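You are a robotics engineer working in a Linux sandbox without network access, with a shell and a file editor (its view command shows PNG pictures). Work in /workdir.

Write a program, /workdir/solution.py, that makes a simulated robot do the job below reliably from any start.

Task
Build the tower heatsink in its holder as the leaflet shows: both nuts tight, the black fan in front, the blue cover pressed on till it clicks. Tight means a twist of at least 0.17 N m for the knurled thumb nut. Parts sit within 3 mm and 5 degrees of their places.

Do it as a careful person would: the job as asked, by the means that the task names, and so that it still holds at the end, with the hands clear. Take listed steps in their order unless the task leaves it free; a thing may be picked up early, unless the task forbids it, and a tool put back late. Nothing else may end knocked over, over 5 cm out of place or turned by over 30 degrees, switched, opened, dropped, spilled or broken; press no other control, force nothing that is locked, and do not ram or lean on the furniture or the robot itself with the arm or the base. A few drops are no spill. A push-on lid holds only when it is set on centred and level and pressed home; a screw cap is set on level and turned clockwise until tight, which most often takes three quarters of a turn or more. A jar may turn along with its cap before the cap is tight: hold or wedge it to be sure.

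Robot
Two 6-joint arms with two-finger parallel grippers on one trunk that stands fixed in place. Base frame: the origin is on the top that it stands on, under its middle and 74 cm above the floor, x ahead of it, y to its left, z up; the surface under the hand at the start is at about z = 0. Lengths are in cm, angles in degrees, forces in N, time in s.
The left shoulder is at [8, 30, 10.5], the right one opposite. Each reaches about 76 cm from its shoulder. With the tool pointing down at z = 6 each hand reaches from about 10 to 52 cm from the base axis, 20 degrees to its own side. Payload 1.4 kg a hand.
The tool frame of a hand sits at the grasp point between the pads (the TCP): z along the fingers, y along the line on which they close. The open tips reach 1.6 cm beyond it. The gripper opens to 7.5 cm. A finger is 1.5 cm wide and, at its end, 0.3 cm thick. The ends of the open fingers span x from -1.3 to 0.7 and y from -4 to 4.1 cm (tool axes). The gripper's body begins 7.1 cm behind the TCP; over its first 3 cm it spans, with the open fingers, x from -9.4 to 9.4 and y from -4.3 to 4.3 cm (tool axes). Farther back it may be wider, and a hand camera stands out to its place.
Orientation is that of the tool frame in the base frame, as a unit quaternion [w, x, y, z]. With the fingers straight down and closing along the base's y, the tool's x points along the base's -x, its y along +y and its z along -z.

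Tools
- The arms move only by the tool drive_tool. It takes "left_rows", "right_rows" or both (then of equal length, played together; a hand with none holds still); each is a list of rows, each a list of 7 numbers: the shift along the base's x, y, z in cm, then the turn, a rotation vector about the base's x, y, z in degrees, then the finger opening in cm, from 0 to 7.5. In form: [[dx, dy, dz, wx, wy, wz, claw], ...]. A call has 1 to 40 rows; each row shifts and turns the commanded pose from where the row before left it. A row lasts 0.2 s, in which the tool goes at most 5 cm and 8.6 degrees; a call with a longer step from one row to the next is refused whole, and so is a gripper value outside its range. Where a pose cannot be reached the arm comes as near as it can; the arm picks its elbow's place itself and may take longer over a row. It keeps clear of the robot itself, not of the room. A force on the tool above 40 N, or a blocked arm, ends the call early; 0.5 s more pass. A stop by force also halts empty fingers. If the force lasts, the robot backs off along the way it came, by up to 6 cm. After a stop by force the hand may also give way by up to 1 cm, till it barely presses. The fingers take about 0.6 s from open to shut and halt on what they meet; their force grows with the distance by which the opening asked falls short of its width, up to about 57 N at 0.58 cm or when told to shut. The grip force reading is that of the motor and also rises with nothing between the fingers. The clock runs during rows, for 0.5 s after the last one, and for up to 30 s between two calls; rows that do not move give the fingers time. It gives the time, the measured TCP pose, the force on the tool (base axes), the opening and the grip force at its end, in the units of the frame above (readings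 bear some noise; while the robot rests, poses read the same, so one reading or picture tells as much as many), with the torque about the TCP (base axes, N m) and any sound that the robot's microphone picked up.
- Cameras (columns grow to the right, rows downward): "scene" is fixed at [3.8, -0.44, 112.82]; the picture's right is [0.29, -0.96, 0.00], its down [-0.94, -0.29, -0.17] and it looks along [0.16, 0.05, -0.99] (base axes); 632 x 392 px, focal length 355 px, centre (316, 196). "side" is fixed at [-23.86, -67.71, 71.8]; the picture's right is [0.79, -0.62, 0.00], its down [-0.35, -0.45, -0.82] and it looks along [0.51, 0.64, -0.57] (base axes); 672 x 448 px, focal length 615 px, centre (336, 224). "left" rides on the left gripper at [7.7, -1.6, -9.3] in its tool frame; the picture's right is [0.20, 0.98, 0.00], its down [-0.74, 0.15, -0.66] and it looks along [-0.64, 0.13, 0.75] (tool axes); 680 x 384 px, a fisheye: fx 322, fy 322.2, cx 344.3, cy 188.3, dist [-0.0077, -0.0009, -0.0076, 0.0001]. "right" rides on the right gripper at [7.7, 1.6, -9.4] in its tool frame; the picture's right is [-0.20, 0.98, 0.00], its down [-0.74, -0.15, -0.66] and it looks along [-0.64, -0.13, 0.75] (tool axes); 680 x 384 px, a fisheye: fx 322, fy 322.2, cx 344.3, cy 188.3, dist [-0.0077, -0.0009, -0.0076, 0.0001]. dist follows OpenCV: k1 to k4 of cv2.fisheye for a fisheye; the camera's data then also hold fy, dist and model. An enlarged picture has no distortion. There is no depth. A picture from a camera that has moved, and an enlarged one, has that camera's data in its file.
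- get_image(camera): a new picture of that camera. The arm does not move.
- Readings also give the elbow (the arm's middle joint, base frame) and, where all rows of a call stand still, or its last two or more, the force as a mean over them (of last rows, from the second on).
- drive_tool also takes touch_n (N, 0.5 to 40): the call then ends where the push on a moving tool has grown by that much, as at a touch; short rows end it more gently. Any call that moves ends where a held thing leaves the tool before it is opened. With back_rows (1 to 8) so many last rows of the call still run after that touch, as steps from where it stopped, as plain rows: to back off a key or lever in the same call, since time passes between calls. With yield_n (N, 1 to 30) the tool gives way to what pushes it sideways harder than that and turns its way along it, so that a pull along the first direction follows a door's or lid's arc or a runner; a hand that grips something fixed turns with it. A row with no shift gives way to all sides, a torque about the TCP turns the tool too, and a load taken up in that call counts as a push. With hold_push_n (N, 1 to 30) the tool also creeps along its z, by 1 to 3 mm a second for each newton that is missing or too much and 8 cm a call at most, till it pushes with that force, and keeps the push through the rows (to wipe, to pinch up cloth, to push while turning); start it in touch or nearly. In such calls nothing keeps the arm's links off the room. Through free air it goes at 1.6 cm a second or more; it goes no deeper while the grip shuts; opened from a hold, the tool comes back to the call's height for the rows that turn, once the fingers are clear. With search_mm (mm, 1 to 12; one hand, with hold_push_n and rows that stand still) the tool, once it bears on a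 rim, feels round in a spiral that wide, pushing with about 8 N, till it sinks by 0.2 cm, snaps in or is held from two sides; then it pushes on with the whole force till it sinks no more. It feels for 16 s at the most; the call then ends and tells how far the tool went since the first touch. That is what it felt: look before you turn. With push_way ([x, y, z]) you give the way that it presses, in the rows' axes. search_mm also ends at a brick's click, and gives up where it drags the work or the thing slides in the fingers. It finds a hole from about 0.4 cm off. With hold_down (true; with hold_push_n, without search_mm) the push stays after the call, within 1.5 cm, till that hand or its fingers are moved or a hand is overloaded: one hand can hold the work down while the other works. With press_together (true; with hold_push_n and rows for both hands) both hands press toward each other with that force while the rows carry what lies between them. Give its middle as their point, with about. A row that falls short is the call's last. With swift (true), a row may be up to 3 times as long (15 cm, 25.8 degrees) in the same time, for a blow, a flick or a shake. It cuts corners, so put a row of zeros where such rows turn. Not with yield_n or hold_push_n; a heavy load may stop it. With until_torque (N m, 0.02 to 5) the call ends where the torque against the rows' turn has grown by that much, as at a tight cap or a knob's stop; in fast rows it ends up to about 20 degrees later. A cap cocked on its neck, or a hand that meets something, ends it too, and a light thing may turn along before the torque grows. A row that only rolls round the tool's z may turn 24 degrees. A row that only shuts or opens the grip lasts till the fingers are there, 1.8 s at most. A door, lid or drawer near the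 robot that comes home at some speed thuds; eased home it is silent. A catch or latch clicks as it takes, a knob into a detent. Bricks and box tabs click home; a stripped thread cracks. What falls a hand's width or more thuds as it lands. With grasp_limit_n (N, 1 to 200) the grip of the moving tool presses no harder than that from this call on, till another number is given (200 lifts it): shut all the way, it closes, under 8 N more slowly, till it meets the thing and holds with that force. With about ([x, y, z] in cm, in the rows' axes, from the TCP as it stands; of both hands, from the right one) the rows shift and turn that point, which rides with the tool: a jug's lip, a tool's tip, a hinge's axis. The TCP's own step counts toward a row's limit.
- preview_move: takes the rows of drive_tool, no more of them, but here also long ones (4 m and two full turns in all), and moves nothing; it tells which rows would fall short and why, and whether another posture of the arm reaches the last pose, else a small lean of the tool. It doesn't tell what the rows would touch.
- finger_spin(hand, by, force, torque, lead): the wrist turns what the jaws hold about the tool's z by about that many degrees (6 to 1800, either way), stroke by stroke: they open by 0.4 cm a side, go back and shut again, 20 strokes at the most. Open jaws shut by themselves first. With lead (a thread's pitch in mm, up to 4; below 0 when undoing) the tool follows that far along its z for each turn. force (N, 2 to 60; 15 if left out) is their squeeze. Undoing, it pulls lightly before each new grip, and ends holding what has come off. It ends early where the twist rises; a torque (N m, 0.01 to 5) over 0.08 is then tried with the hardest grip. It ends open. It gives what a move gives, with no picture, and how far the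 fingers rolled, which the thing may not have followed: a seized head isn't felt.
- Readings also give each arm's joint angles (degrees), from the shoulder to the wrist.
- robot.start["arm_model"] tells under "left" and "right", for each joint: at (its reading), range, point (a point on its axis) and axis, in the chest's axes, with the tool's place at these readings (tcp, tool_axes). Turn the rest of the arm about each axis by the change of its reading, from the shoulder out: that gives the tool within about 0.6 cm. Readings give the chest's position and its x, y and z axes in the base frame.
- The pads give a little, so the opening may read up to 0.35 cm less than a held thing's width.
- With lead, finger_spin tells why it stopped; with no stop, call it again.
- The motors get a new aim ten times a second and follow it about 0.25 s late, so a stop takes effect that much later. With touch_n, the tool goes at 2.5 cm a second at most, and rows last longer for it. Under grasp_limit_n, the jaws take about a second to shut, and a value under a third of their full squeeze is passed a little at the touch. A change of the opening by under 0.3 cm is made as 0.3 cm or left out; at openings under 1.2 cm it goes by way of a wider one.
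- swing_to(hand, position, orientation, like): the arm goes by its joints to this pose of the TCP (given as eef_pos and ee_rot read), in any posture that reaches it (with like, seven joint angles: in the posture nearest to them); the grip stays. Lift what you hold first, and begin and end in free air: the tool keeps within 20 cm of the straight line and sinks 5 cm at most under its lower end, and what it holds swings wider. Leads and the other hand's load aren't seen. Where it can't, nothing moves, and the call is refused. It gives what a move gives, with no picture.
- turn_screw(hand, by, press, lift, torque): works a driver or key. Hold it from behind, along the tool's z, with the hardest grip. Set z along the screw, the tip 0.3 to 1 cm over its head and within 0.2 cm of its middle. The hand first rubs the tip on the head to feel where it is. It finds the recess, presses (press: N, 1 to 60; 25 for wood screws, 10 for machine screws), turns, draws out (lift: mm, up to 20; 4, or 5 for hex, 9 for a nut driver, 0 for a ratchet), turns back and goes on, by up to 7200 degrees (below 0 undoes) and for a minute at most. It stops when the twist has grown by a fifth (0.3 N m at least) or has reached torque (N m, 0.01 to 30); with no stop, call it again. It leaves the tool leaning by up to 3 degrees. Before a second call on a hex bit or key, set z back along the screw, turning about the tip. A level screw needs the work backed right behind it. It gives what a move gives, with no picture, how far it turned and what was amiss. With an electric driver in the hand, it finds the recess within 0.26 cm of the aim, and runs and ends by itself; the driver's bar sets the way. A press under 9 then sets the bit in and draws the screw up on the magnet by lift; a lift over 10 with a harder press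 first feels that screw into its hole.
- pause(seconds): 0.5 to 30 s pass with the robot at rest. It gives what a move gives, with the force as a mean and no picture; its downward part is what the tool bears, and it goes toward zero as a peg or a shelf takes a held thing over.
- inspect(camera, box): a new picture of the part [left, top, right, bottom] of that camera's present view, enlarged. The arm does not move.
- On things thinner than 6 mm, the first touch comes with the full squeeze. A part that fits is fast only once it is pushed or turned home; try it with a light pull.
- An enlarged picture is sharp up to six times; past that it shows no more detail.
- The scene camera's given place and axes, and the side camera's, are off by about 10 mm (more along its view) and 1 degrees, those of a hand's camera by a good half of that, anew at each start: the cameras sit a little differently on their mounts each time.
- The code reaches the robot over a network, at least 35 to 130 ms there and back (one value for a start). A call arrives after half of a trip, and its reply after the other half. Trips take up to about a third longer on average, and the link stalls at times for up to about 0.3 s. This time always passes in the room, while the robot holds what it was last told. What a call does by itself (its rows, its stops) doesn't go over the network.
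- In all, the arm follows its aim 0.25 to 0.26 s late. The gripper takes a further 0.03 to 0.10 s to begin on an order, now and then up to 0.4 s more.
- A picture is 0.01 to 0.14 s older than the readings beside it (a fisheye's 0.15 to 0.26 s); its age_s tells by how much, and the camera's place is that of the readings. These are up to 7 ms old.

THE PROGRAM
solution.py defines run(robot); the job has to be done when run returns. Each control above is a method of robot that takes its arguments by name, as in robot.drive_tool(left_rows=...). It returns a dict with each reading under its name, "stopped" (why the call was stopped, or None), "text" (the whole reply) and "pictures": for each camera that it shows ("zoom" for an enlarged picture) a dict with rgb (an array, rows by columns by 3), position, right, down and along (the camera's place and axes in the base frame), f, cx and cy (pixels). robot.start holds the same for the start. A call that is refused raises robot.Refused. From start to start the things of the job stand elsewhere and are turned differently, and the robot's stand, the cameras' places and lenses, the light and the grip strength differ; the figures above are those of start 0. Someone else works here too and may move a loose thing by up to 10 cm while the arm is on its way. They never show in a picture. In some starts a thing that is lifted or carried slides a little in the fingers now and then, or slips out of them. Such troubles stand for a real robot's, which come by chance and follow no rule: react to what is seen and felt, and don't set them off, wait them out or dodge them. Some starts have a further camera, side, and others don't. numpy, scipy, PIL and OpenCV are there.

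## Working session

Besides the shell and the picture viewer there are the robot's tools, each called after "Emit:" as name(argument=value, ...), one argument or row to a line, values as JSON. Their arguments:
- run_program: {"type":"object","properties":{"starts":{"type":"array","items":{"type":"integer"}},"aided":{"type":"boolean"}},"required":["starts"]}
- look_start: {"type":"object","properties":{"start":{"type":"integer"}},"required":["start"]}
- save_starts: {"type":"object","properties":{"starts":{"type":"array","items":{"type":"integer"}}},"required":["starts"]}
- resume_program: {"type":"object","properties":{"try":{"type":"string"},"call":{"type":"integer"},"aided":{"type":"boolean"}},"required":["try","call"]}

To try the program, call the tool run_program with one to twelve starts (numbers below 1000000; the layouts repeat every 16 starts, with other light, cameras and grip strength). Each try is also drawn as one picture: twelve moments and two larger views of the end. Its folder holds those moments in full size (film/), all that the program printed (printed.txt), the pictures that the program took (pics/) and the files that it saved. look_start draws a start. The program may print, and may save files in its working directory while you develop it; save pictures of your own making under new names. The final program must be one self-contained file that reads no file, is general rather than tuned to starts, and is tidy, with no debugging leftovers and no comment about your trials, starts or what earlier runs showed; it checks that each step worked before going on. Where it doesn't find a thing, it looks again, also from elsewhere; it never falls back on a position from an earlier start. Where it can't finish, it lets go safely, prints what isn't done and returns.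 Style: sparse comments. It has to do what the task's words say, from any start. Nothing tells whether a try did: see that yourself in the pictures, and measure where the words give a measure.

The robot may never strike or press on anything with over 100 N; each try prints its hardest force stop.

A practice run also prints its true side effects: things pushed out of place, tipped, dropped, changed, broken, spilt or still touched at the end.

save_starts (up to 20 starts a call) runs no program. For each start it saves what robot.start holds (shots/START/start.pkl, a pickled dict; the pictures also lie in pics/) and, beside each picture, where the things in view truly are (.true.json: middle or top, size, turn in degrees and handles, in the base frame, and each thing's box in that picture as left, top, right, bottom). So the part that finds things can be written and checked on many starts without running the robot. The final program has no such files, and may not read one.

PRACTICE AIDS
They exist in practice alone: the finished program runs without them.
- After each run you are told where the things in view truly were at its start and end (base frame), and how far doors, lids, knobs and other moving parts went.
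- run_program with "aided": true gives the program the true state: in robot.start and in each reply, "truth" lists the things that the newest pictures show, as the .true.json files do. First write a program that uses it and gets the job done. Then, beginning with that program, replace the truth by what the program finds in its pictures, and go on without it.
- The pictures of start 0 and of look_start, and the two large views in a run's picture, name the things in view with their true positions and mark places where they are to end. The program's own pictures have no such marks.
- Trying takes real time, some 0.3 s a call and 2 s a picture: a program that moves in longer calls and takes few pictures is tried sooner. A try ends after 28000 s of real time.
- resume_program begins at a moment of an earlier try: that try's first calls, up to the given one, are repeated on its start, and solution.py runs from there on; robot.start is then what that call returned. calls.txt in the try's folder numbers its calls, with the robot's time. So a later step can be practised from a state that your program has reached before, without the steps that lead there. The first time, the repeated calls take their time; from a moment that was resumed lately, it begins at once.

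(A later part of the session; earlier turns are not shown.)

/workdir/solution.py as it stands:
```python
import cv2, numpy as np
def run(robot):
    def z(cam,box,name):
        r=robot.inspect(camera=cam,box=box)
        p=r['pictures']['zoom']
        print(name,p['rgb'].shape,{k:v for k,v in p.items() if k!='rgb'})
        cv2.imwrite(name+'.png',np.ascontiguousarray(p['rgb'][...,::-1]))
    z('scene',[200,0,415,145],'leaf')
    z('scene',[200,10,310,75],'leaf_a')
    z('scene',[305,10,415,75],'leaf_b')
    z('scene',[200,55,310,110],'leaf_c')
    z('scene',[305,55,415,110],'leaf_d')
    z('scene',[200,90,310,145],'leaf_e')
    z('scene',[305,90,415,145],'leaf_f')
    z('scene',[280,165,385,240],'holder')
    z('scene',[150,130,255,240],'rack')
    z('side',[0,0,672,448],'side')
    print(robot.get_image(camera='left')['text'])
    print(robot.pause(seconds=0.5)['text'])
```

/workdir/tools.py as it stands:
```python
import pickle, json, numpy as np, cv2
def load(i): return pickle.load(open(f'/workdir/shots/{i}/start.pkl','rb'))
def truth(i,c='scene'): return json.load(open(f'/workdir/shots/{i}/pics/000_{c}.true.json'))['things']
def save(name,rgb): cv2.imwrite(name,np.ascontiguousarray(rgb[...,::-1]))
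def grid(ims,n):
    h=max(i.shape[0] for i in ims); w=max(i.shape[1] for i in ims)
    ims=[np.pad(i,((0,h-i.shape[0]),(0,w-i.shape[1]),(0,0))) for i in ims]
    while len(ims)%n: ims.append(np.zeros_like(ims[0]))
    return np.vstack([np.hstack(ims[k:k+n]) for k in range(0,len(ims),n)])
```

View /workdir/v/g0.png

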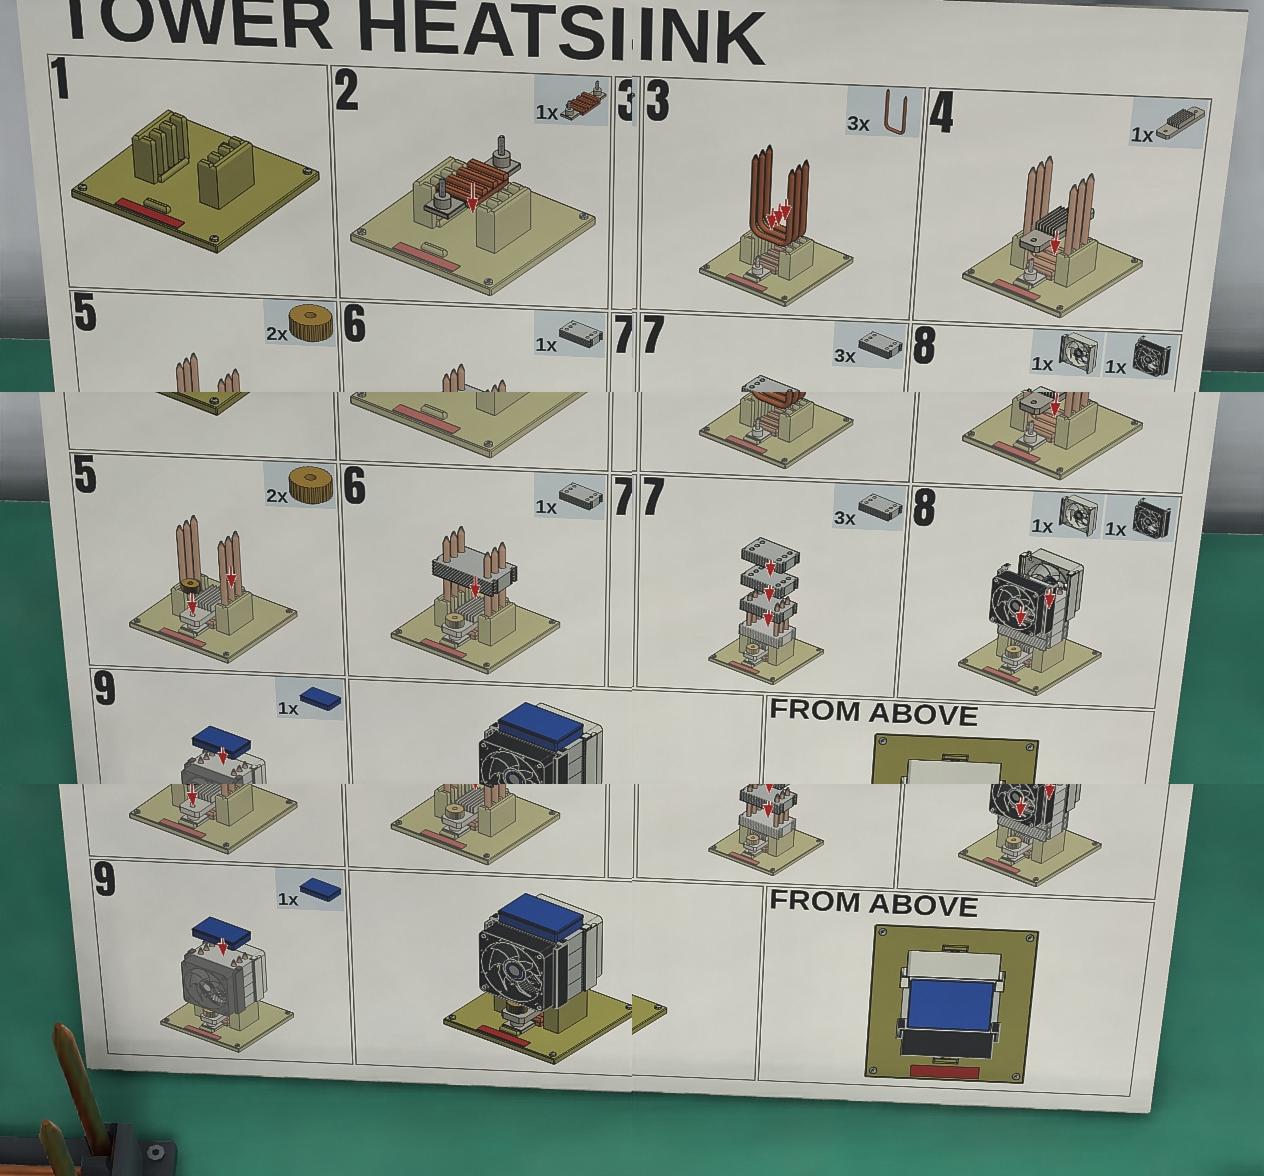

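View /workdir/v/g1.png

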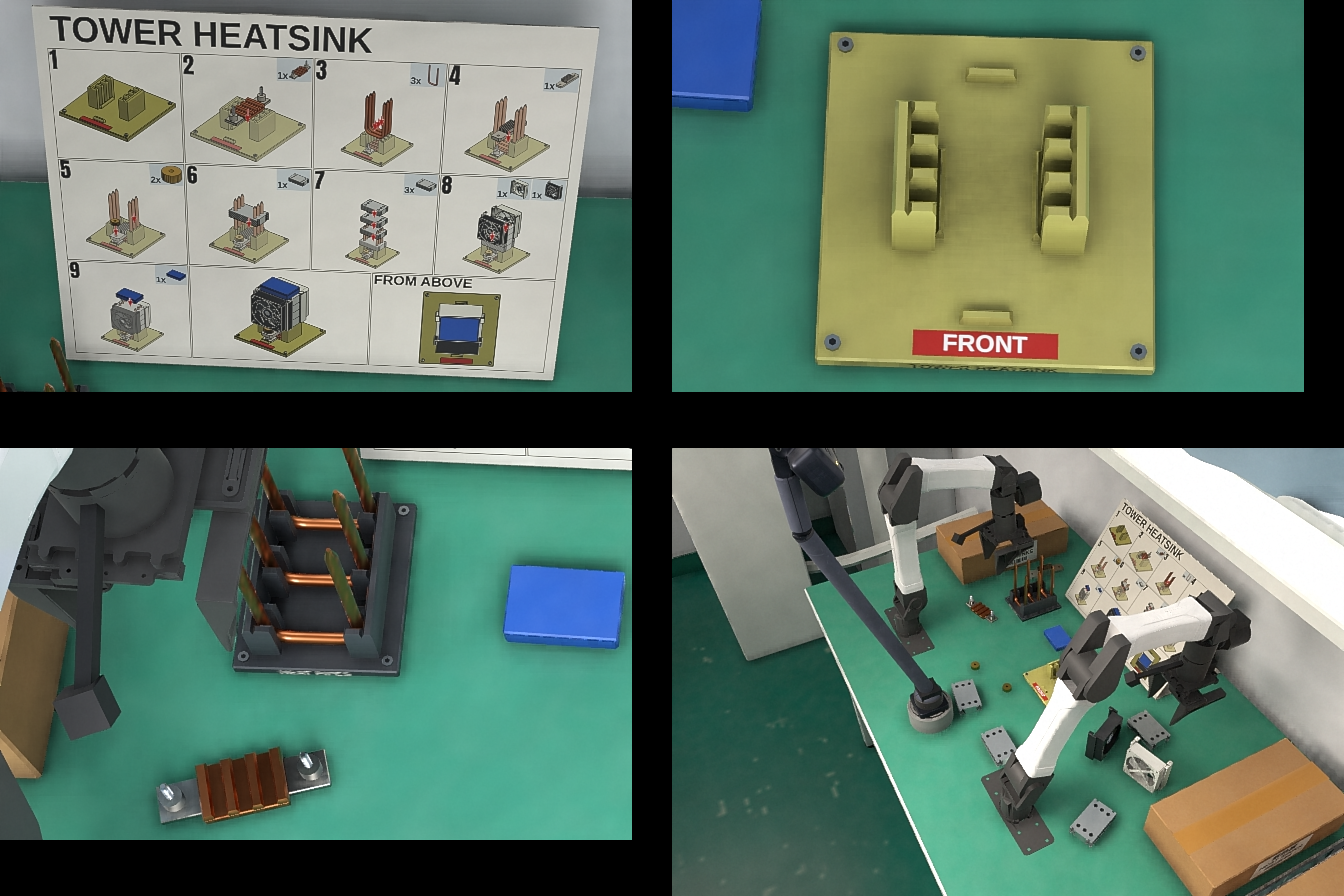

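```bash
cd /workdir; cat > kin.py <<'E'
import numpy as np
from scipy.spatial.transform import Rotation as Rot
def rv(v): return Rot.from_rotvec(np.radians(v)).as_matrix()
def logr(R): return np.degrees(Rot.from_matrix(R).as_rotvec())
def Rz(a): return rv([0,0,a])
DOWN=np.diag([-1.,1,-1])
class Kin:
    def __init__(s,start,side):
        m=start['arm_model'][side]; s.idx=[0,1,3,4,5,6]
        s.at=np.array(m['at'])[s.idx]; s.rng=np.array(m['range'])[s.idx]
        s.pt=np.array(m['point'])[s.idx]+start['chest position']; a=np.array(m['axis'])[s.idx]; s.ax=a/np.linalg.norm(a,axis=1)[:,None]
        s.p0=np.array(m['tcp'])+start['chest position']; s.R0=Rot.from_matrix(np.array(m['tool_axes']).T).as_matrix()
    def fk(s,q):
        R=np.eye(3);t=np.zeros(3);P=[];A=[]
        for i in range(6):
            P.append(R@s.pt[i]+t);A.append(R@s.ax[i])
            Ri=rv(s.ax[i]*(q[i]-s.at[i])); t=R@(s.pt[i]-Ri@s.pt[i])+t; R=R@Ri
        return R@s.p0+t,R@s.R0,np.array(P),np.array(A)
    def ik(s,p,R,q=None):
        q=s.at.copy() if q is None else np.array(q,float)
        for k in range(60):
            p1,R1,P,A=s.fk(q)
            e=np.r_[p-p1,np.radians(logr(R@R1.T))*20]
            if np.linalg.norm(e)<1e-3: return q,True
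            J=np.vstack([np.cross(A,p1-P).T,A.T*20])
            d=np.degrees(np.linalg.solve(J.T@J+0.1*np.eye(6),J.T@e))
            q=q+d*min(1,20/abs(d).max())
        return q,False
E
python3 -c "
from tools import *
from kin import *
np.set_printoptions(precision=1,suppress=True,linewidth=200)
s=load(0)
for side in ['left','right']:
  K=Kin(s,side)
  for p in [(31,-6,3),(31,-6,14),(31,-6,17),(31,-6,21),(31,-6,25),(39,23.5,12),(39,23.5,20),(39,23.5,25),(57,28,1),(9,1,1),(8.5,-11,1),(53,-31,1),(17.7,-40,1)]:
    q,ok=K.ik(np.array(p),DOWN); print(side,p,ok,q)
from collections import defaultdict
D=defaultdict(list)
for i in range(16):
  seen={}
  for c in ['scene','side','left','right']:
    for t in truth(i,c): seen[(t['name'],tuple(t['centre']))]=t
  print(i,' | '.join('%s %.0f,%.0f,%.0f'%(t['name'].split()[-1][:4],t['centre'][0],t['centre'][1],t['yaw']) for t in seen.values() if 'pipe' not in t['name'] and 'carton' not in t['name']), [(t['centre'],t['yaw']) for t in seen.values() if 'pipe' in t['name']][0])
"
```

```text
left (31, -6, 3) True [50.7 47.  60.1 72.9 90.  50.7]
left (31, -6, 14) False [ 50.7  62.4   5.3 112.3  90.   50.7]
left (31, -6, 17) False [ 50.7  61.8   0.8 117.1  90.   50.8]
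left (31, -6, 21) False [ 50.6  61.   -5.3 122.5  89.8  50.9]
left (31, -6, 25) False [ 50.7  41.6  28.7 109.   89.9  50.8]
left (39, 23.5, 12) True [ 9.8 24.1 76.4 79.5 90.   9.8]
left (39, 23.5, 20) True [  9.8  29.7  49.2 101.1  90.    9.8]
left (39, 23.5, 25) False [  9.8  41.7  16.4 121.8  90.    9.8]
left (57, 28, 1) False [ 2.1 68.9 25.6 85.1 90.   2.1]
left (9, 1, 1) True [ 75.7  11.8 118.6  49.6  90.   75.7]
left (8.5, -11, 1) True [80.4 35.5 84.3 60.2 90.  80.4]
left (53, -31, 1) False [49.6 87.8 -5.6 84.4 89.9 51.5]
left (17.7, -40, 1) False [76.9 87.3 -6.  80.1 89.8 80.4]
right (31, -6, 3) True [39.2 26.5 93.7 59.9 90.  39.2]
right (31, -6, 14) True [39.2 24.6 71.2 84.3 90.  39.2]
right (31, -6, 17) True [39.2 26.3 61.7 92.  90.  39.2]
right (31, -6, 21) True [ 39.2  31.5  43.9 104.7  90.   39.2]
right (31, -6, 25) False [ 39.2  43.6  12.6 123.8  90.   39.2]
right (39, 23.5, 12) False [54.8 66.6 15.1 93.7 89.8 55.6]
right (39, 23.5, 20) False [ 54.5  63.9   8.6 105.5  89.9  54.8]
right (39, 23.5, 25) False [ 54.3  62.1   5.3 111.   89.9  54.5]
right (57, 28, 1) False [45.4 82.4  5.6 89.8 90.  45.7]
right (9, 1, 1) True [ 76.6  15.7 113.7  50.7  90.   76.6]
right (8.5, -11, 1) True [ 70.   -9.2 140.1  49.   90.   70. ]
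right (53, -31, 1) True [-1.1 69.8 21.6 88.6 90.  -1.1]
right (17.7, -40, 1) True [-31.8 -12.3 142.5  49.7  90.  -31.8]
0 bloc 20,20,83 | bar 57,28,-167 | pack 25,-31,106 | pack 8,-11,6 | pack 53,-32,-105 | pack 22,-18,-111 | fan 38,-20,29 | fan 38,-34,-71 | nut 15,2,15 | nut 24,6,-154 | cove 38,11,-107 ([35.6, 23.5, 7.0], -90.0)
1 bloc 64,24,107 | bar 18,25,-64 | pack 22,-40,157 | pack 18,-12,-103 | pack 36,-28,15 | pack 36,-39,-93 | fan 47,-21,85 | fan 52,-40,27 | nut 24,5,-26 | nut 23,-2,-96 | cove 46,6,-72 | leaf 61,-9,-91 ([40.6, 18.5, 7.0], -90.0)
2 bloc 26,27,16 | bar 49,34,85 | pack 18,-40,-158 | pack 9,1,80 | pack 41,-27,94 | pack 10,-15,89 | fan 30,-25,26 | fan 33,-36,-74 | nut 15,9,-71 | nut 19,-1,-61 | cove 38,8,-92 ([35.6, 23.5, 7.0], -90.0)
3 bloc 28,19,58 | bar 60,26,-110 | pack 19,-14,95 | pack 23,-40,-98 | pack 16,-1,-49 | pack 36,-44,-40 | fan 35,-26,-116 | fan 45,-32,-128 | nut 26,-1,-63 | nut 34,6,-114 | cove 46,2,-105 | leaf 62,-10,-91 ([40.6, 18.5, 7.0], -90.0)
4 bloc 11,-6,22 | bar 30,16,66 | pack 22,-10,40 | pack 26,-24,-152 | pack 42,-44,30 | pack 60,-42,159 | fan 44,-26,-62 | fan 35,-27,-95 | nut 31,1,-63 | nut 25,3,169 | cove 44,7,-63 ([40.6, 18.5, 7.0], -90.0)
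5 bloc 28,21,15 | bar 16,10,136 | pack 33,-32,0 | pack 21,-38,14 | pack 62,-35,-54 | pack 36,-42,137 | fan 47,-15,67 | fan 47,-36,-93 | nut 24,4,-83 | nut 29,6,-110 | cove 40,6,33 ([40.6, 18.5, 7.0], -90.0)
6 bloc 25,-4,-156 | bar 27,16,-97 | pack 20,-33,-55 | pack 24,-47,-26 | pack 19,-16,-144 | pack 39,-41,161 | fan 46,-24,-117 | fan 53,-37,88 | nut 24,4,-84 | nut 36,7,-71 | cove 48,-1,-81 | leaf 63,-8,-90 ([40.6, 18.5, 7.0], -90.0)
7 bloc 15,-6,46 | bar 32,28,112 | pack 59,-38,169 | pack 33,-41,-38 | pack 22,-24,21 | pack 17,-35,82 | fan 44,-24,-97 | fan 43,-41,-111 | nut 26,-0,-176 | nut 34,8,137 | cove 46,6,-80 ([40.6, 18.5, 7.0], -90.0)
8 bloc 24,18,-114 | bar 47,28,-85 | pack 22,-28,88 | pack 19,-12,-75 | pack 36,-26,80 | pack 34,-38,-155 | fan 44,-27,-76 | fan 51,-39,-101 | nut 25,1,-65 | nut 41,-0,-12 | cove 42,7,-140 | leaf 62,-10,-91 ([40.6, 18.5, 7.0], -90.0)
9 bloc 27,19,75 | bar 15,-8,147 | pack 20,-21,-85 | pack 22,-37,-6 | pack 30,-25,20 | pack 33,-36,-107 | fan 48,-19,-104 | fan 45,-32,-33 | nut 26,1,124 | nut 33,1,-85 | cove 46,4,-63 ([40.6, 18.5, 7.0], -90.0)
10 bloc 22,-11,-38 | bar 13,0,-178 | pack 20,-25,170 | pack 24,-35,-1 | pack 55,-38,106 | pack 36,-44,-71 | fan 43,-26,176 | fan 47,-38,-108 | nut 20,-0,-86 | nut 41,2,70 | cove 48,-2,-78 | leaf 63,-9,-90 ([40.6, 18.5, 7.0], -90.0)
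11 bloc 27,20,-121 | bar 58,26,130 | pack 17,-28,17 | pack 20,-7,42 | pack 29,-25,92 | pack 31,-39,-97 | fan 44,-24,-88 | fan 52,-36,3 | nut 18,1,-97 | nut 30,3,108 | cove 42,4,-116 | leaf 61,-6,-92 ([40.6, 18.5, 7.0], -90.0)
12 bloc 22,-8,-16 | bar 23,14,-64 | pack 20,-22,2 | pack 26,-42,58 | pack 34,-25,163 | pack 38,-35,45 | fan 46,-24,-92 | fan 49,-44,-70 | nut 34,10,-94 | nut 30,3,-101 | cove 44,2,-105 | leaf 61,-10,-89 ([40.6, 18.5, 7.0], -90.0)
13 bloc 13,7,51 | bar 20,27,-16 | pack 39,-37,166 | pack 20,-14,95 | pack 32,-24,-38 | pack 20,-32,-119 | fan 46,-26,-105 | fan 52,-42,122 | nut 16,-1,-104 | nut 29,6,-100 | cove 42,2,-97 | leaf 62,-12,-90 ([40.6, 18.5, 7.0], -90.0)
14 bloc 11,11,82 | bar 23,30,95 | pack 12,-2,16 | pack 26,-38,-55 | pack 23,-22,150 | pack 48,-32,-26 | fan 34,-23,-112 | fan 36,-36,-81 | nut 32,13,-128 | nut 20,11,-101 | cove 40,12,-100 ([35.6, 23.5, 7.0], -90.0)
15 bloc 38,29,-60 | bar 16,21,-132 | pack 37,-33,-115 | pack 19,-13,123 | pack 37,-44,-62 | pack 22,-28,-75 | fan 47,-23,-109 | fan 48,-38,-10 | nut 35,13,-118 | nut 26,-4,-18 | cove 43,4,-18 ([40.6, 18.5, 7.0], -90.0)
```

```bash
cd /workdir; cat > t1.py <<'E'
import cv2, os, time
np.set_printoptions(precision=2,suppress=True,linewidth=200)
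def quat(q): return Rot.from_quat([q[1],q[2],q[3],q[0]]).as_matrix()
def run(robot):
    print(os.getcwd())
    s=robot.start
    p0=np.array(s['right_eef_pos']);R0=quat(s['right_ee_rot'])
    def show(n,r):
        print(n,r['t'],'dp',np.array(r['right_eef_pos'])-p0,'dR',logr(quat(r['right_ee_rot'])@R0.T),'F',r['right_wrist_force'],r['right_joint angles'],r['stopped'],list(r.get('pictures',{})))
    def d(rows,**k):
        r=robot.drive_tool(right_rows=[list(x)+[0]*(6-len(x))+[7.5] for x in rows],**k); show(str(np.sum([list(x)+[0]*(6-len(x)) for x in rows],0)),r); return r
    r=d([[0,0,0]]); print(r['text'])
    for k in range(3): d([[0,0,0]])
    for k in range(6): d([[0.1,0,0]])
    for k in range(8): d([[-0.1,0,0]])
    for k in range(6): d([[0,0.1,0]])
    for k in range(8): d([[0,-0.1,0]])
    for k in range(6): d([[0,0,0.1]])
    for k in range(8): d([[0,0,-0.1]])
    d([[0,0,2]]);d([[0,0,-2]]);d([[2,0,0]]);d([[-2,0,0]]);d([[0,2,0]]);d([[0,-2,0]]);
    for k in range(4): d([[0,0,0,0,1,0]])
    for k in range(4): d([[0,0,0,0,-1,0]])
    for k in range(4): d([[0,0,0,1,0,0]])
    for k in range(4): d([[0,0,0,-1,0,0]])
    for k in range(4): d([[0,0,0,0,0,1]])
    for k in range(4): d([[0,0,0,0,0,-1]])
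    r=robot.preview_move(right_rows=[[0,0,10,0,0,0,7.5]]); print(r['text'],list(r))
E
cat kin.py t1.py > solution.py
```

```text
(no output)
```

Emit:
run_program(
  starts=[2],
)

```text
start 2: the program ran to its end; ended at 64 s after 77 calls; force stops 0; side effects: none; picture: runs/003_start2/film.png
truly, at the start (base frame, cm): copper base block middle [25.8, 27.1, 1.6], turned 16.0 degrees; looped heat pipe middle [35.6, 23.5, 7.0], turned -90.0 degrees; looped heat pipe middle [39.4, 23.5, 7.0], turned -90.0 degrees; looped heat pipe middle [43.4, 23.5, 7.0], turned -90.0 degrees; clamp bar middle [49.4, 33.8, 0.9], turned 85.0 degrees; fin pack middle [17.7, -40.2, 1.0], turned -158.0 degrees; fin pack middle [9.2, 0.9, 1.0], turned 80.0 degrees; fin pack middle [41.0, -26.6, 1.0], turned 94.0 degrees; fin pack middle [9.8, -15.2, 1.0], turned 89.0 degrees; slide-on fan middle [30.0, -25.1, 4.2], turned 26.0 degrees; slide-on fan middle [33.2, -35.7, 4.2], turned -74.0 degrees; knurled thumb nut middle [15.4, 9.2, 0.7], turned -71.0 degrees; knurled thumb nut middle [19.0, -0.8, 0.7], turned -61.0 degrees; top cover middle [38.4, 8.2, 0.7], turned -92.0 degrees; carton middle [43.0, 48.5, 4.5], turned 0.0 degrees; carton middle [43.0, -54.5, 4.5], turned 0.0 degrees
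truly, at the end (base frame, cm): copper base block middle [25.8, 27.1, 1.6], turned 16.0 degrees; looped heat pipe middle [35.6, 23.5, 7.0], turned -90.0 degrees; looped heat pipe middle [39.4, 23.5, 7.0], turned -90.0 degrees; looped heat pipe middle [43.4, 23.5, 7.0], turned -90.0 degrees; clamp bar middle [49.4, 33.8, 0.9], turned 85.0 degrees; fin pack middle [17.7, -40.2, 1.0], turned -158.0 degrees; fin pack middle [9.2, 0.9, 1.0], turned 80.0 degrees; fin pack middle [41.0, -26.6, 1.0], turned 94.0 degrees; fin pack middle [9.8, -15.2, 1.0], turned 89.0 degrees; slide-on fan middle [30.0, -25.1, 4.2], turned 26.0 degrees; slide-on fan middle [33.2, -35.7, 4.2], turned -74.0 degrees; knurled thumb nut middle [15.4, 9.2, 0.7], turned -71.0 degrees; knurled thumb nut middle [19.0, -0.8, 0.7], turned -61.0 degrees; top cover middle [38.4, 8.2, 0.7], turned -92.0 degrees; carton middle [43.0, 48.5, 4.5], turned 0.0 degrees; carton middle [43.0, -54.5, 4.5], turned 0.0 degrees
 0 0 1 0 0] 50.8 dp [-0.25 -0.2  -0.32] dR [ 0.69  0.23 -0.23] F [0.1, 0.8, -0.2] [-0.5, 24.2, 0.0, 74.5, 81.2, 89.0, 0.2] None []
[0 0 0 1 0 0] 51.7 dp [-0.21 -0.24 -0.22] dR [ 1.49  0.11 -0.11] F [-0.4, -0.7, 0.1] [-0.8, 24.3, 0.0, 74.2, 81.3, 88.2, -0.4] None []
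[0 0 0 1 0 0] 52.5 dp [-0.26 -0.27 -0.28] dR [2.64 0.22 0.01] F [0.6, -0.1, 0.2] [-1.4, 24.3, 0.0, 74.4, 81.3, 87.0, -1.0] None []
[0 0 0 1 0 0] 53.3 dp [-0.28 -0.23 -0.25] dR [ 3.44 -0.01 -0.1 ] F [-1.8, 0.2, -0.6] [-1.7, 24.1, 0.0, 74.6, 81.1, 86.2, -1.2] None []
[ 0  0  0 -1  0  0] 54.1 dp [-0.24 -0.18 -0.23] dR [ 3.21 -0.01  0.01] F [-1.7, -0.3, -0.1] [-1.4, 24.1, 0.0, 74.5, 81.1, 86.5, -1.1] None []
[ 0  0  0 -1  0  0] 55.0 dp [-0.16 -0.12 -0.21] dR [ 2.41 -0.01  0.24] F [-0.7, -0.1, 0.0] [-1.1, 24.2, 0.0, 74.3, 81.1, 87.2, -1.0] None []
[ 0  0  0 -1  0  0] 55.8 dp [-0.17 -0.06 -0.19] dR [ 1.26 -0.12  0.23] F [1.0, 0.2, -0.5] [-0.5, 24.1, 0.0, 74.3, 81.1, 88.3, -0.3] None []
[ 0  0  0 -1  0  0] 56.6 dp [-0.17 -0.15 -0.22] dR [ 0.11 -0.12  0.11] F [0.9, 0.0, -0.2] [-0.1, 24.2, 0.0, 74.3, 81.1, 89.5, 0.1] None []
[0 0 0 0 0 1] 57.5 dp [-0.17 -0.06 -0.23] dR [-0.   -0.    0.92] F [-0.2, -0.6, -0.5] [0.2, 24.2, 0.0, 74.3, 81.1, 89.7, -0.4] None []
[0 0 0 0 0 1] 58.4 dp [-0.2  -0.12 -0.22] dR [-0.01 -0.12  1.6 ] F [-0.5, -0.8, -0.1] [0.1, 24.2, 0.0, 74.3, 81.1, 89.7, -1.1] None []
[0 0 0 0 0 1] 59.2 dp [-0.2  -0.1  -0.22] dR [-0.01 -0.01  2.52] F [-0.4, 0.1, -0.2] [0.3, 24.2, 0.0, 74.3, 81.1, 89.7, -1.9] None []
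[0 0 0 0 0 1] 60.0 dp [-0.21 -0.13 -0.26] dR [-0.01 -0.01  3.78] F [0.8, -0.1, 0.5] [0.4, 24.2, 0.0, 74.5, 81.1, 89.7, -3.0] None []
[ 0  0  0  0  0 -1] 60.8 dp [-0.11 -0.16 -0.16] dR [-0.01 -0.01  3.44] F [-2.1, -0.3, -0.7] [0.3, 24.3, 0.0, 74.0, 81.3, 89.7, -2.8] None []
[ 0  0  0  0  0 -1] 61.6 dp [-0.18 -0.14 -0.2 ] dR [-0.12 -0.01  2.29] F [-0.8, 0.7, -1.0] [0.2, 24.3, 0.0, 74.1, 81.3, 89.7, -1.7] None []
[ 0  0  0  0  0 -1] 62.5 dp [-0.14 -0.17 -0.16] dR [-0.01 -0.12  1.6 ] F [-0.6, 0.0, 0.4] [0.1, 24.3, 0.0, 74.0, 81.3, 89.7, -1.1] None []
[ 0  0  0  0  0 -1] 63.3 dp [-0.24 -0.17 -0.24] dR [-0.    0.11  0.46] F [1.2, 0.4, 0.5] [0.0, 24.2, 0.0, 74.3, 81.3, 89.7, -0.1] None []
right hand would fall short: row 1 (row 1: joint 4 at its end (1 is at the shoulder); short by 7.4 cm and 0.0 degrees; no clear posture reaches the last pose from here; it does with the tool turned by [0.0, -15.0, 0.0] degrees about the base axes) ['stopped', 'text', 'right hand would fall short', 'pictures']
```

```bash
cd /workdir; head -82 runs/003_start2/printed.txt | cut -c1-170
```

```text
/workdir/runs/003_start2
[0 0 0 0 0 0] 0.8 dp [0.01 0.   0.  ] dR [0. 0. 0.] F [0.0, -0.1, 0.2] [0.2, 24.8, 0.0, 72.9, 82.0, 89.7, 0.5] None []
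t: 0.8
left_eef_pos: [30.58, 29.73, 13.17]
left_ee_rot: [-0.003, -0.003, 1.0, -0.003]
left_wrist_force: [-0.5, 0.3, 0.1]
left_mean force: [0.12, 0.24, 0.01]
left_ft_torque: [0.02, 0.02, -0.01]
left_opening: 7.51
left_finger_force: 0.1
left_joint angles: [0.3, 4.1, 0.0, 98.9, 77.3, 89.7, 0.6]
left_elbow: [9.9, 30.0, 36.8]
right_eef_pos: [39.88, -29.76, 13.08]
right_ee_rot: [0.003, 0.003, 1.0, 0.003]
right_wrist_force: [0.0, -0.1, 0.2]
right_mean force: [0.25, -0.15, -0.2]
right_ft_torque: [0.02, -0.01, 0.0]
right_opening: 7.51
right_finger_force: 0.1
right_joint angles: [0.2, 24.8, 0.0, 72.9, 82.0, 89.7, 0.5]
right_elbow: [19.09, -29.89, 34.51]
right joints allow a turn about the tool's z of: [120.0, -120.0]
chest position: [-0.01, 0.01, 10.49]
chest axes: [[1.0, 0.0, 0.0], [0.0, 1.0, 0.0], [0.0, 0.0, 1.0]]
[0 0 0 0 0 0] 1.6 dp [0.01 0.   0.  ] dR [0. 0. 0.] F [0.7, 0.6, -0.1] [0.2, 24.8, 0.0, 72.9, 82.0, 89.7, 0.5] None []
[0 0 0 0 0 0] 2.4 dp [0.01 0.   0.  ] dR [0. 0. 0.] F [-0.2, 0.6, -0.7] [0.2, 24.8, 0.0, 72.9, 82.0, 89.7, 0.5] None []
[0 0 0 0 0 0] 3.3 dp [0.01 0.   0.  ] dR [0. 0. 0.] F [0.1, 0.3, -0.5] [0.2, 24.8, 0.0, 72.9, 82.0, 89.7, 0.5] None []
[0.1 0.  0.  0.  0.  0. ] 4.1 dp [0.12 0.01 0.04] dR [-0.   -0.11 -0.  ] F [0.1, -0.3, 0.8] [0.2, 24.9, 0.0, 72.6, 82.0, 89.7, 0.5] None []
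[0.1 0.  0.  0.  0.  0. ] 4.9 dp [0.31 0.01 0.02] dR [-0.   -0.11 -0.  ] F [-3.2, 0.2, -1.1] [0.2, 25.4, 0.0, 72.0, 82.1, 89.7, 0.5] None []
[0.1 0.  0.  0.  0.  0. ] 5.8 dp [ 0.46  0.04 -0.03] dR [-0.   -0.11 -0.  ] F [-2.1, -0.7, -1.2] [0.2, 25.7, 0.0, 71.7, 82.1, 89.7, 0.5] None []
[0.1 0.  0.  0.  0.  0. ] 6.7 dp [ 0.47  0.04 -0.03] dR [-0.   -0.11 -0.  ] F [-1.5, -0.2, -0.5] [0.2, 25.7, 0.0, 71.7, 82.1, 89.7, 0.5] None []
[0.1 0.  0.  0.  0.  0. ] 7.5 dp [ 0.62  0.02 -0.03] dR [-0.   -0.23 -0.  ] F [-1.8, 0.3, -1.3] [0.2, 26.0, 0.0, 71.1, 82.3, 89.7, 0.5] None []
[0.1 0.  0.  0.  0.  0. ] 8.3 dp [ 0.77  0.02 -0.03] dR [-0.   -0.11 -0.  ] F [-2.0, -0.1, -1.5] [0.2, 26.5, 0.0, 70.5, 82.5, 89.7, 0.5] None []
[-0.1  0.   0.   0.   0.   0. ] 9.1 dp [ 0.77  0.01 -0.02] dR [-0.   -0.23 -0.  ] F [0.0, 0.8, 0.4] [0.2, 26.4, 0.0, 70.5, 82.5, 89.7, 0.5] None []
[-0.1  0.   0.   0.   0.   0. ] 10.0 dp [ 0.6   0.   -0.06] dR [-0.11  0.11 -0.  ] F [1.6, -0.1, -0.4] [0.2, 26.3, 0.0, 70.8, 82.6, 89.7, 0.5] None []
[-0.1  0.   0.   0.   0.   0. ] 10.8 dp [ 0.44  0.01 -0.06] dR [-0.11  0.11 -0.  ] F [1.9, 0.1, 0.4] [0.2, 26.0, 0.0, 71.3, 82.5, 89.7, 0.5] None []
[-0.1  0.   0.   0.   0.   0. ] 11.6 dp [0.34 0.01 0.  ] dR [-0.11  0.23  0.  ] F [1.5, 0.1, 1.4] [0.2, 25.8, 0.0, 71.5, 82.6, 89.7, 0.5] None []
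[-0.1  0.   0.   0.   0.   0. ] 12.4 dp [ 0.14 -0.01 -0.03] dR [-0.11  0.34  0.  ] F [2.6, -0.6, 1.1] [0.2, 25.4, 0.0, 72.2, 82.4, 89.7, 0.5] None []
[-0.1  0.   0.   0.   0.   0. ] 13.3 dp [ 0.03  0.03 -0.1 ] dR [-0.11  0.46  0.  ] F [2.3, -0.3, 0.3] [0.2, 25.2, 0.0, 72.5, 82.3, 89.7, 0.5] None []
[-0.1  0.   0.   0.   0.   0. ] 14.1 dp [-0.1   0.02  0.02] dR [-0.11  0.34  0.  ] F [1.7, 0.1, 1.0] [0.2, 24.9, 0.0, 72.8, 82.3, 89.7, 0.5] None []
[-0.1  0.   0.   0.   0.   0. ] 14.9 dp [-0.17  0.   -0.07] dR [-0.11  0.34  0.  ] F [2.1, 0.6, 1.4] [0.2, 24.7, 0.0, 73.2, 82.1, 89.7, 0.5] None []
[0.  0.1 0.  0.  0.  0. ] 15.7 dp [-0.17  0.   -0.07] dR [-0.11  0.34  0.  ] F [1.2, 0.2, 0.8] [0.2, 24.7, 0.0, 73.2, 82.1, 89.7, 0.5] None []
[0.  0.1 0.  0.  0.  0. ] 16.6 dp [-0.22  0.09 -0.01] dR [-0.11  0.34  0.12] F [2.2, 0.4, 1.4] [0.4, 24.5, 0.0, 73.3, 82.1, 89.7, 0.5] None []
[0.  0.1 0.  0.  0.  0. ] 17.4 dp [-0.29  0.19 -0.05] dR [0.   0.46 0.35] F [-1.5, -0.4, -0.2] [0.5, 24.4, 0.0, 73.6, 82.0, 89.7, 0.6] None []
[0.  0.1 0.  0.  0.  0. ] 18.2 dp [-0.24  0.32 -0.03] dR [0.   0.34 0.34] F [0.3, -0.3, -0.7] [0.7, 24.4, 0.0, 73.6, 82.0, 89.7, 0.7] None []
[0.  0.1 0.  0.  0.  0. ] 19.0 dp [-0.21  0.48  0.03] dR [-0.    0.11  0.34] F [-0.9, -0.3, -1.3] [1.0, 24.4, 0.0, 73.4, 82.0, 89.7, 0.9] None []
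[0.  0.1 0.  0.  0.  0. ] 19.9 dp [-0.23  0.55 -0.02] dR [-0.    0.23  0.34] F [1.3, -0.6, 0.2] [1.1, 24.4, 0.0, 73.5, 81.9, 89.7, 1.0] None []
[ 0.  -0.1  0.   0.   0.   0. ] 20.7 dp [-0.23  0.56 -0.02] dR [-0.    0.23  0.46] F [0.1, -0.8, 0.0] [1.1, 24.4, 0.0, 73.5, 81.9, 89.7, 1.0] None []
[ 0.  -0.1  0.   0.   0.   0. ] 21.5 dp [-0.27  0.43 -0.07] dR [0.   0.34 0.23] F [-1.3, 0.5, -0.8] [0.9, 24.4, 0.0, 73.6, 81.9, 89.7, 1.0] None []
[ 0.  -0.1  0.   0.   0.   0. ] 22.6 dp [-0.22  0.33 -0.02] dR [0.   0.23 0.  ] F [-1.6, 0.3, -0.3] [0.7, 24.4, 0.0, 73.6, 81.9, 89.7, 1.0] None []
[ 0.  -0.1  0.   0.   0.   0. ] 23.4 dp [-0.19  0.27 -0.03] dR [0.   0.11 0.  ] F [1.2, -0.7, 0.8] [0.6, 24.4, 0.0, 73.6, 81.8, 89.7, 1.0] None []
[ 0.  -0.1  0.   0.   0.   0. ] 24.2 dp [-0.2   0.15 -0.03] dR [ 0.    0.11 -0.11] F [0.6, -0.4, 0.6] [0.4, 24.4, 0.0, 73.6, 81.8, 89.7, 0.9] None []
[ 0.  -0.1  0.   0.   0.   0. ] 25.0 dp [-0.2  -0.01 -0.02] dR [ 0.    0.12 -0.23] F [-1.6, 1.2, -1.2] [0.2, 24.4, 0.0, 73.6, 81.9, 89.7, 0.7] None []
[ 0.  -0.1  0.   0.   0.   0. ] 25.9 dp [-0.22 -0.08 -0.04] dR [ 0.    0.12 -0.23] F [0.8, 1.3, 0.5] [0.1, 24.4, 0.0, 73.7, 81.8, 89.7, 0.7] None []
[ 0.  -0.1  0.   0.   0.   0. ] 26.7 dp [-0.26 -0.22 -0.09] dR [ 0.    0.23 -0.23] F [1.0, -0.2, 0.4] [-0.1, 24.3, 0.0, 73.8, 81.8, 89.7, 0.4] None []
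[0.  0.  0.1 0.  0.  0. ] 27.5 dp [-0.13 -0.21  0.09] dR [-0.11 -0.11 -0.12] F [0.1, 0.6, -0.1] [-0.1, 24.4, 0.0, 73.3, 81.9, 89.8, 0.4] None []
[0.  0.  0.1 0.  0.  0. ] 28.3 dp [-0.08 -0.26  0.27] dR [ 0.   -0.11 -0.23] F [-1.2, 1.1, -0.7] [-0.2, 24.4, 0.0, 72.8, 82.3, 89.8, 0.3] None []
[0.  0.  0.1 0.  0.  0. ] 29.2 dp [-0.15 -0.23  0.31] dR [ 0.   -0.11 -0.11] F [-1.8, 0.4, -0.8] [-0.2, 24.4, 0.0, 72.7, 82.5, 89.8, 0.4] None []
[0.  0.  0.1 0.  0.  0. ] 30.2 dp [-0.1  -0.18  0.44] dR [-0.   -0.23 -0.  ] F [0.2, 0.3, 0.1] [-0.1, 24.4, 0.0, 72.5, 82.6, 89.7, 0.4] None []
[0.  0.  0.1 0.  0.  0. ] 31.0 dp [-0.18 -0.18  0.45] dR [ 0.   -0.11 -0.11] F [-2.1, 0.4, -0.4] [-0.1, 24.4, 0.0, 72.4, 82.8, 89.7, 0.4] None []
[0.  0.  0.1 0.  0.  0. ] 31.9 dp [-0.16 -0.26  0.53] dR [-0.11 -0.11 -0.12] F [-2.4, 0.1, -0.6] [-0.2, 24.4, 0.0, 72.2, 82.9, 89.8, 0.3] None []
[ 0.   0.  -0.1  0.   0.   0. ] 32.7 dp [-0.12 -0.23  0.51] dR [-0.   -0.23 -0.12] F [-0.6, 0.1, 0.9] [-0.1, 24.5, 0.0, 72.2, 82.9, 89.8, 0.4] None []
[ 0.   0.  -0.1  0.   0.   0. ] 33.5 dp [-0.13 -0.21  0.41] dR [0. 0. 0.] F [-0.1, 0.1, -0.6] [-0.1, 24.5, 0.0, 72.4, 82.8, 89.8, 0.4] None []
[ 0.   0.  -0.1  0.   0.   0. ] 34.3 dp [-0.13 -0.21  0.41] dR [0. 0. 0.] F [-0.1, -0.3, 0.4] [-0.1, 24.5, 0.0, 72.4, 82.8, 89.8, 0.4] None []
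[ 0.   0.  -0.1  0.   0.   0. ] 35.2 dp [-0.23 -0.18  0.25] dR [-0.11  0.23 -0.11] F [1.3, 0.1, 0.2] [-0.1, 24.4, 0.0, 72.9, 82.5, 89.8, 0.4] None []
[ 0.   0.  -0.1  0.   0.   0. ] 36.0 dp [-0.21 -0.17  0.2 ] dR [-0.11  0.23 -0.11] F [0.4, 0.4, 0.4] [0.0, 24.5, 0.0, 73.0, 82.4, 89.7, 0.4] None []
[ 0.   0.  -0.1  0.   0.   0. ] 36.8 dp [-0.2  -0.22  0.05] dR [-0.11  0.12 -0.11] F [-0.5, -0.1, 0.6] [-0.2, 24.5, 0.0, 73.3, 82.1, 89.8, 0.3] None []
[ 0.   0.  -0.1  0.   0.   0. ] 37.6 dp [-0.27 -0.24 -0.13] dR [-0.11  0.34 -0.11] F [2.4, 0.8, 0.5] [-0.2, 24.4, 0.0, 73.9, 81.8, 89.8, 0.3] None []
[ 0.   0.  -0.1  0.   0.   0. ] 38.4 dp [-0.21 -0.22 -0.3 ] dR [-0.11  0.34 -0.11] F [0.5, 0.2, 1.0] [-0.1, 24.4, 0.0, 74.2, 81.4, 89.8, 0.4] None []
[0 0 2 0 0 0] 39.3 dp [-0.26 -0.25  1.66] dR [-0.11 -0.11 -0.12] F [-1.3, -0.1, -0.5] [-0.2, 24.5, 0.0, 69.5, 85.5, 89.8, 0.3] None []
[ 0  0 -2  0  0  0] 40.1 dp [-0.23 -0.26 -0.39] dR [-0.11  0.34 -0.11] F [2.3, 0.2, 0.9] [-0.2, 24.4, 0.0, 74.3, 81.2, 89.8, 0.3] None []
[2 0 0 0 0 0] 40.9 dp [ 1.77 -0.27 -0.31] dR [-0.   -0.23 -0.12] F [-3.7, -1.0, -1.3] [-0.2, 29.0, 0.0, 67.4, 83.1, 89.8, 0.3] None []
[-2  0  0  0  0  0] 41.7 dp [-0.17 -0.26 -0.43] dR [ 0.    0.34 -0.11] F [3.7, -0.3, 0.3] [-0.2, 24.5, 0.0, 74.3, 81.1, 89.7, 0.3] None []
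[0 2 0 0 0 0] 42.6 dp [-0.24  1.55 -0.43] dR [0.   0.46 0.35] F [2.3, -0.2, -0.7] [2.6, 24.5, 0.0, 74.3, 81.2, 89.7, 2.6] None []
[ 0 -2  0  0  0  0] 43.4 dp [-0.28 -0.31 -0.48] dR [ 0.    0.46 -0.23] F [-1.5, 0.5, -1.0] [-0.3, 24.3, 0.0, 74.7, 81.0, 89.7, 0.3] None []
[0 0 0 0 1 0] 44.2 dp [-0.16 -0.28 -0.35] dR [-0.11  0.8  -0.11] F [-2.0, 0.2, -0.5] [-0.2, 25.0, 0.0, 73.5, 81.8, 89.8, 0.2] None []
[0 0 0 0 1 0] 45.0 dp [-0.07 -0.27 -0.27] dR [-0.11  1.83 -0.11] F [-2.0, -0.1, -0.6] [-0.2, 26.4, 0.0, 71.5, 83.6, 89.7, 0.2] None []
[0 0 0 0 1 0] 45.9 dp [-0.12 -0.26 -0.24] dR [0.01 2.75 0.01] F [-3.7, -0.8, -1.3] [-0.2, 27.2, 0.0, 70.5, 84.8, 89.7, 0.2] None []
[0 0 0 0 1 0] 46.7 dp [-0.15 -0.28 -0.22] dR [ 0.01  3.55 -0.1 ] F [-2.5, -0.4, -1.2] [-0.2, 28.0, 0.0, 69.4, 85.8, 89.7, 0.2] None []
[ 0  0  0  0 -1  0] 47.5 dp [-0.21 -0.29 -0.38] dR [0.01 3.44 0.01] F [2.9, -0.9, -0.1] [-0.2, 27.7, 0.0, 70.2, 85.2, 89.7, 0.2] None []
[ 0  0  0  0 -1  0] 48.3 dp [-0.24 -0.22 -0.3 ] dR [ 0.01  2.29 -0.11] F [2.5, -0.2, 0.8] [-0.1, 26.5, 0.0, 71.6, 84.0, 89.7, 0.2] None []
[ 0  0  0  0 -1  0] 49.2 dp [-0.24 -0.25 -0.35] dR [0.   1.38 0.  ] F [2.2, -0.1, 0.8] [-0.2, 25.4, 0.0, 73.1, 82.5, 89.7, 0.2] None []
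```

```bash
cd /workdir; cat > dev.py <<'E'
import cv2, os, time, pickle
np.set_printoptions(precision=2,suppress=True,linewidth=200)
def quat(q): return Rot.from_quat([q[1],q[2],q[3],q[0]]).as_matrix()
def tool(yaw,pitch=0): return Rz(yaw)@rv([0,-pitch,0])@DOWN
def proj(pic,P):
    d=(np.atleast_2d(P)-pic['position'])@np.array([pic['right'],pic['down'],pic['along']]).T
    if pic.get('model')=='fisheye':
        r=np.hypot(d[:,0],d[:,1])+1e-9; th=np.arctan2(r,d[:,2]); k=pic['dist']
        s=th*(1+k[0]*th**2+k[1]*th**4+k[2]*th**6+k[3]*th**8)/r
        return np.c_[pic['f']*s*d[:,0]+pic['cx'],pic['fy']*s*d[:,1]+pic['cy']]
    return pic['f']*d[:,:2]/d[:,2:]+[pic['cx'],pic['cy']]
class Dev:
    def __init__(s,robot):
        s.robot=robot; s.r=robot.start; s.claw={'left':7.5,'right':7.5}; s.log=[]
        s.pics=dict(robot.start.get('pictures',{}))
    def pose(s,h): return np.array(s.r[h+'_eef_pos']),quat(s.r[h+'_ee_rot'])
    def go(s,h,p,R=None,claw=None,step=3,**k):
        p0,R0=s.pose(h); R=R0 if R is None else R
        if claw is not None: s.claw[h]=claw
        d=np.array(p)-p0; w=logr(R@R0.T); n=int(max(np.linalg.norm(d)/step,np.linalg.norm(w)/8))+1
        s.r=s.robot.drive_tool(**{h+'_rows':[[*map(float,d/n),*map(float,w/n),s.claw[h]]]*n},**k)
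        p1,R1=s.pose(h)
        print('go',h,np.array(p),'err',p1-p,logr(R1@R.T),s.r['stopped'],s.r[h+'_wrist_force'])
    def full(s,cam,name):
        r=s.robot.get_image(camera=cam); p=r['pictures'][cam]; s.pics[cam]=p; s.keep(name,p,r); return p
    def keep(s,name,p,r):
        cv2.imwrite(name+'.png',np.ascontiguousarray(p['rgb'][...,::-1]))
        s.log.append(dict(name=name,pic=p,read={k:v for k,v in s.r.items() if k not in('pictures','text')},truth=r.get('truth')))
    def zoom(s,cam,P,rad,name):
        pic=s.pics[cam]; u=proj(pic,P)[0]; hh=rad*pic['f']/np.linalg.norm(P-pic['position']); H,W=pic['rgb'].shape[:2]
        hh=min(max(hh,H/12),H/2); hw=hh*W/H
        u=np.clip(u,[hw,hh],[W-hw,H-hh])
        r=s.robot.inspect(camera=cam,box=[float(x) for x in (u[0]-hw,u[1]-hh,u[0]+hw,u[1]+hh)]); p=r['pictures']['zoom']; s.keep(name,p,r); return p
    def done(s): pickle.dump(s.log,open('log.pkl','wb'))
E
cat > t1.py <<'E'
def run(robot):
    D=Dev(robot)
    def look(h,name,P,yaw,pitch,dist,rad,safe=13):
        P=np.array(P,float); R=tool(yaw,pitch); p=P-dist*R[:,2]
        p0,R0=D.pose(h)
        if np.linalg.norm((p0-p)[:2])>8:
            D.go(h,[*p0[:2],max(safe,p0[2])]); D.go(h,[*p[:2],max(safe,p[2])],R)
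        D.go(h,p,R); robot.pause(seconds=0.5)
        D.full(h,name+'_full'); D.zoom(h,P,rad,name)
    try:
        for i,(y,pt) in enumerate([(0,0),(60,0),(-50,0),(0,25)]): look('right',f'pack{i}',[41,-26.6,1.5],y,pt,6 if pt==0 else 9,5)
        for i,(y,pt) in enumerate([(15,-20),(15,15),(-60,0),(90,0),(-90,0)]): look('right',f'white{i}',[33.2,-35.7,5],y,pt,9,6)
        for i,(y,pt) in enumerate([(25,-20),(100,0),(-60,0)]): look('right',f'black{i}',[30,-25.1,5],y,pt,9,6)
        for i,(y,pt) in enumerate([(0,-15),(0,15),(90,-15),(90,15),(45,0)]): look('right',f'holder{i}',[29.5,-6,2.5],y,pt,7,6)
        D.go('right',[29.5,-6,14],tool(0,10));D.go('right',[30,-30,14],tool(0,10))
        D.go('left',[26,29,14])
        for i,(y,pt) in enumerate([(15,-20),(15,10),(-75,-10),(-75,20)]): look('left',f'base{i}',[25.8,27.1,1.5],y,pt,6.5,5)
        for i,(y,pt) in enumerate([(-45,-20),(-45,20)]): look('left',f'nut{i}',[15.4,9.2,.7],y,pt,3.5,2.5)
        for i,(y,pt) in enumerate([(-30,0),(-30,30)]): look('left',f'cover{i}',[38.4,8.2,1],y,pt,5.5,5)
    finally: D.done()
E
cat kin.py dev.py t1.py > solution.py
```

```text
(no output)
```

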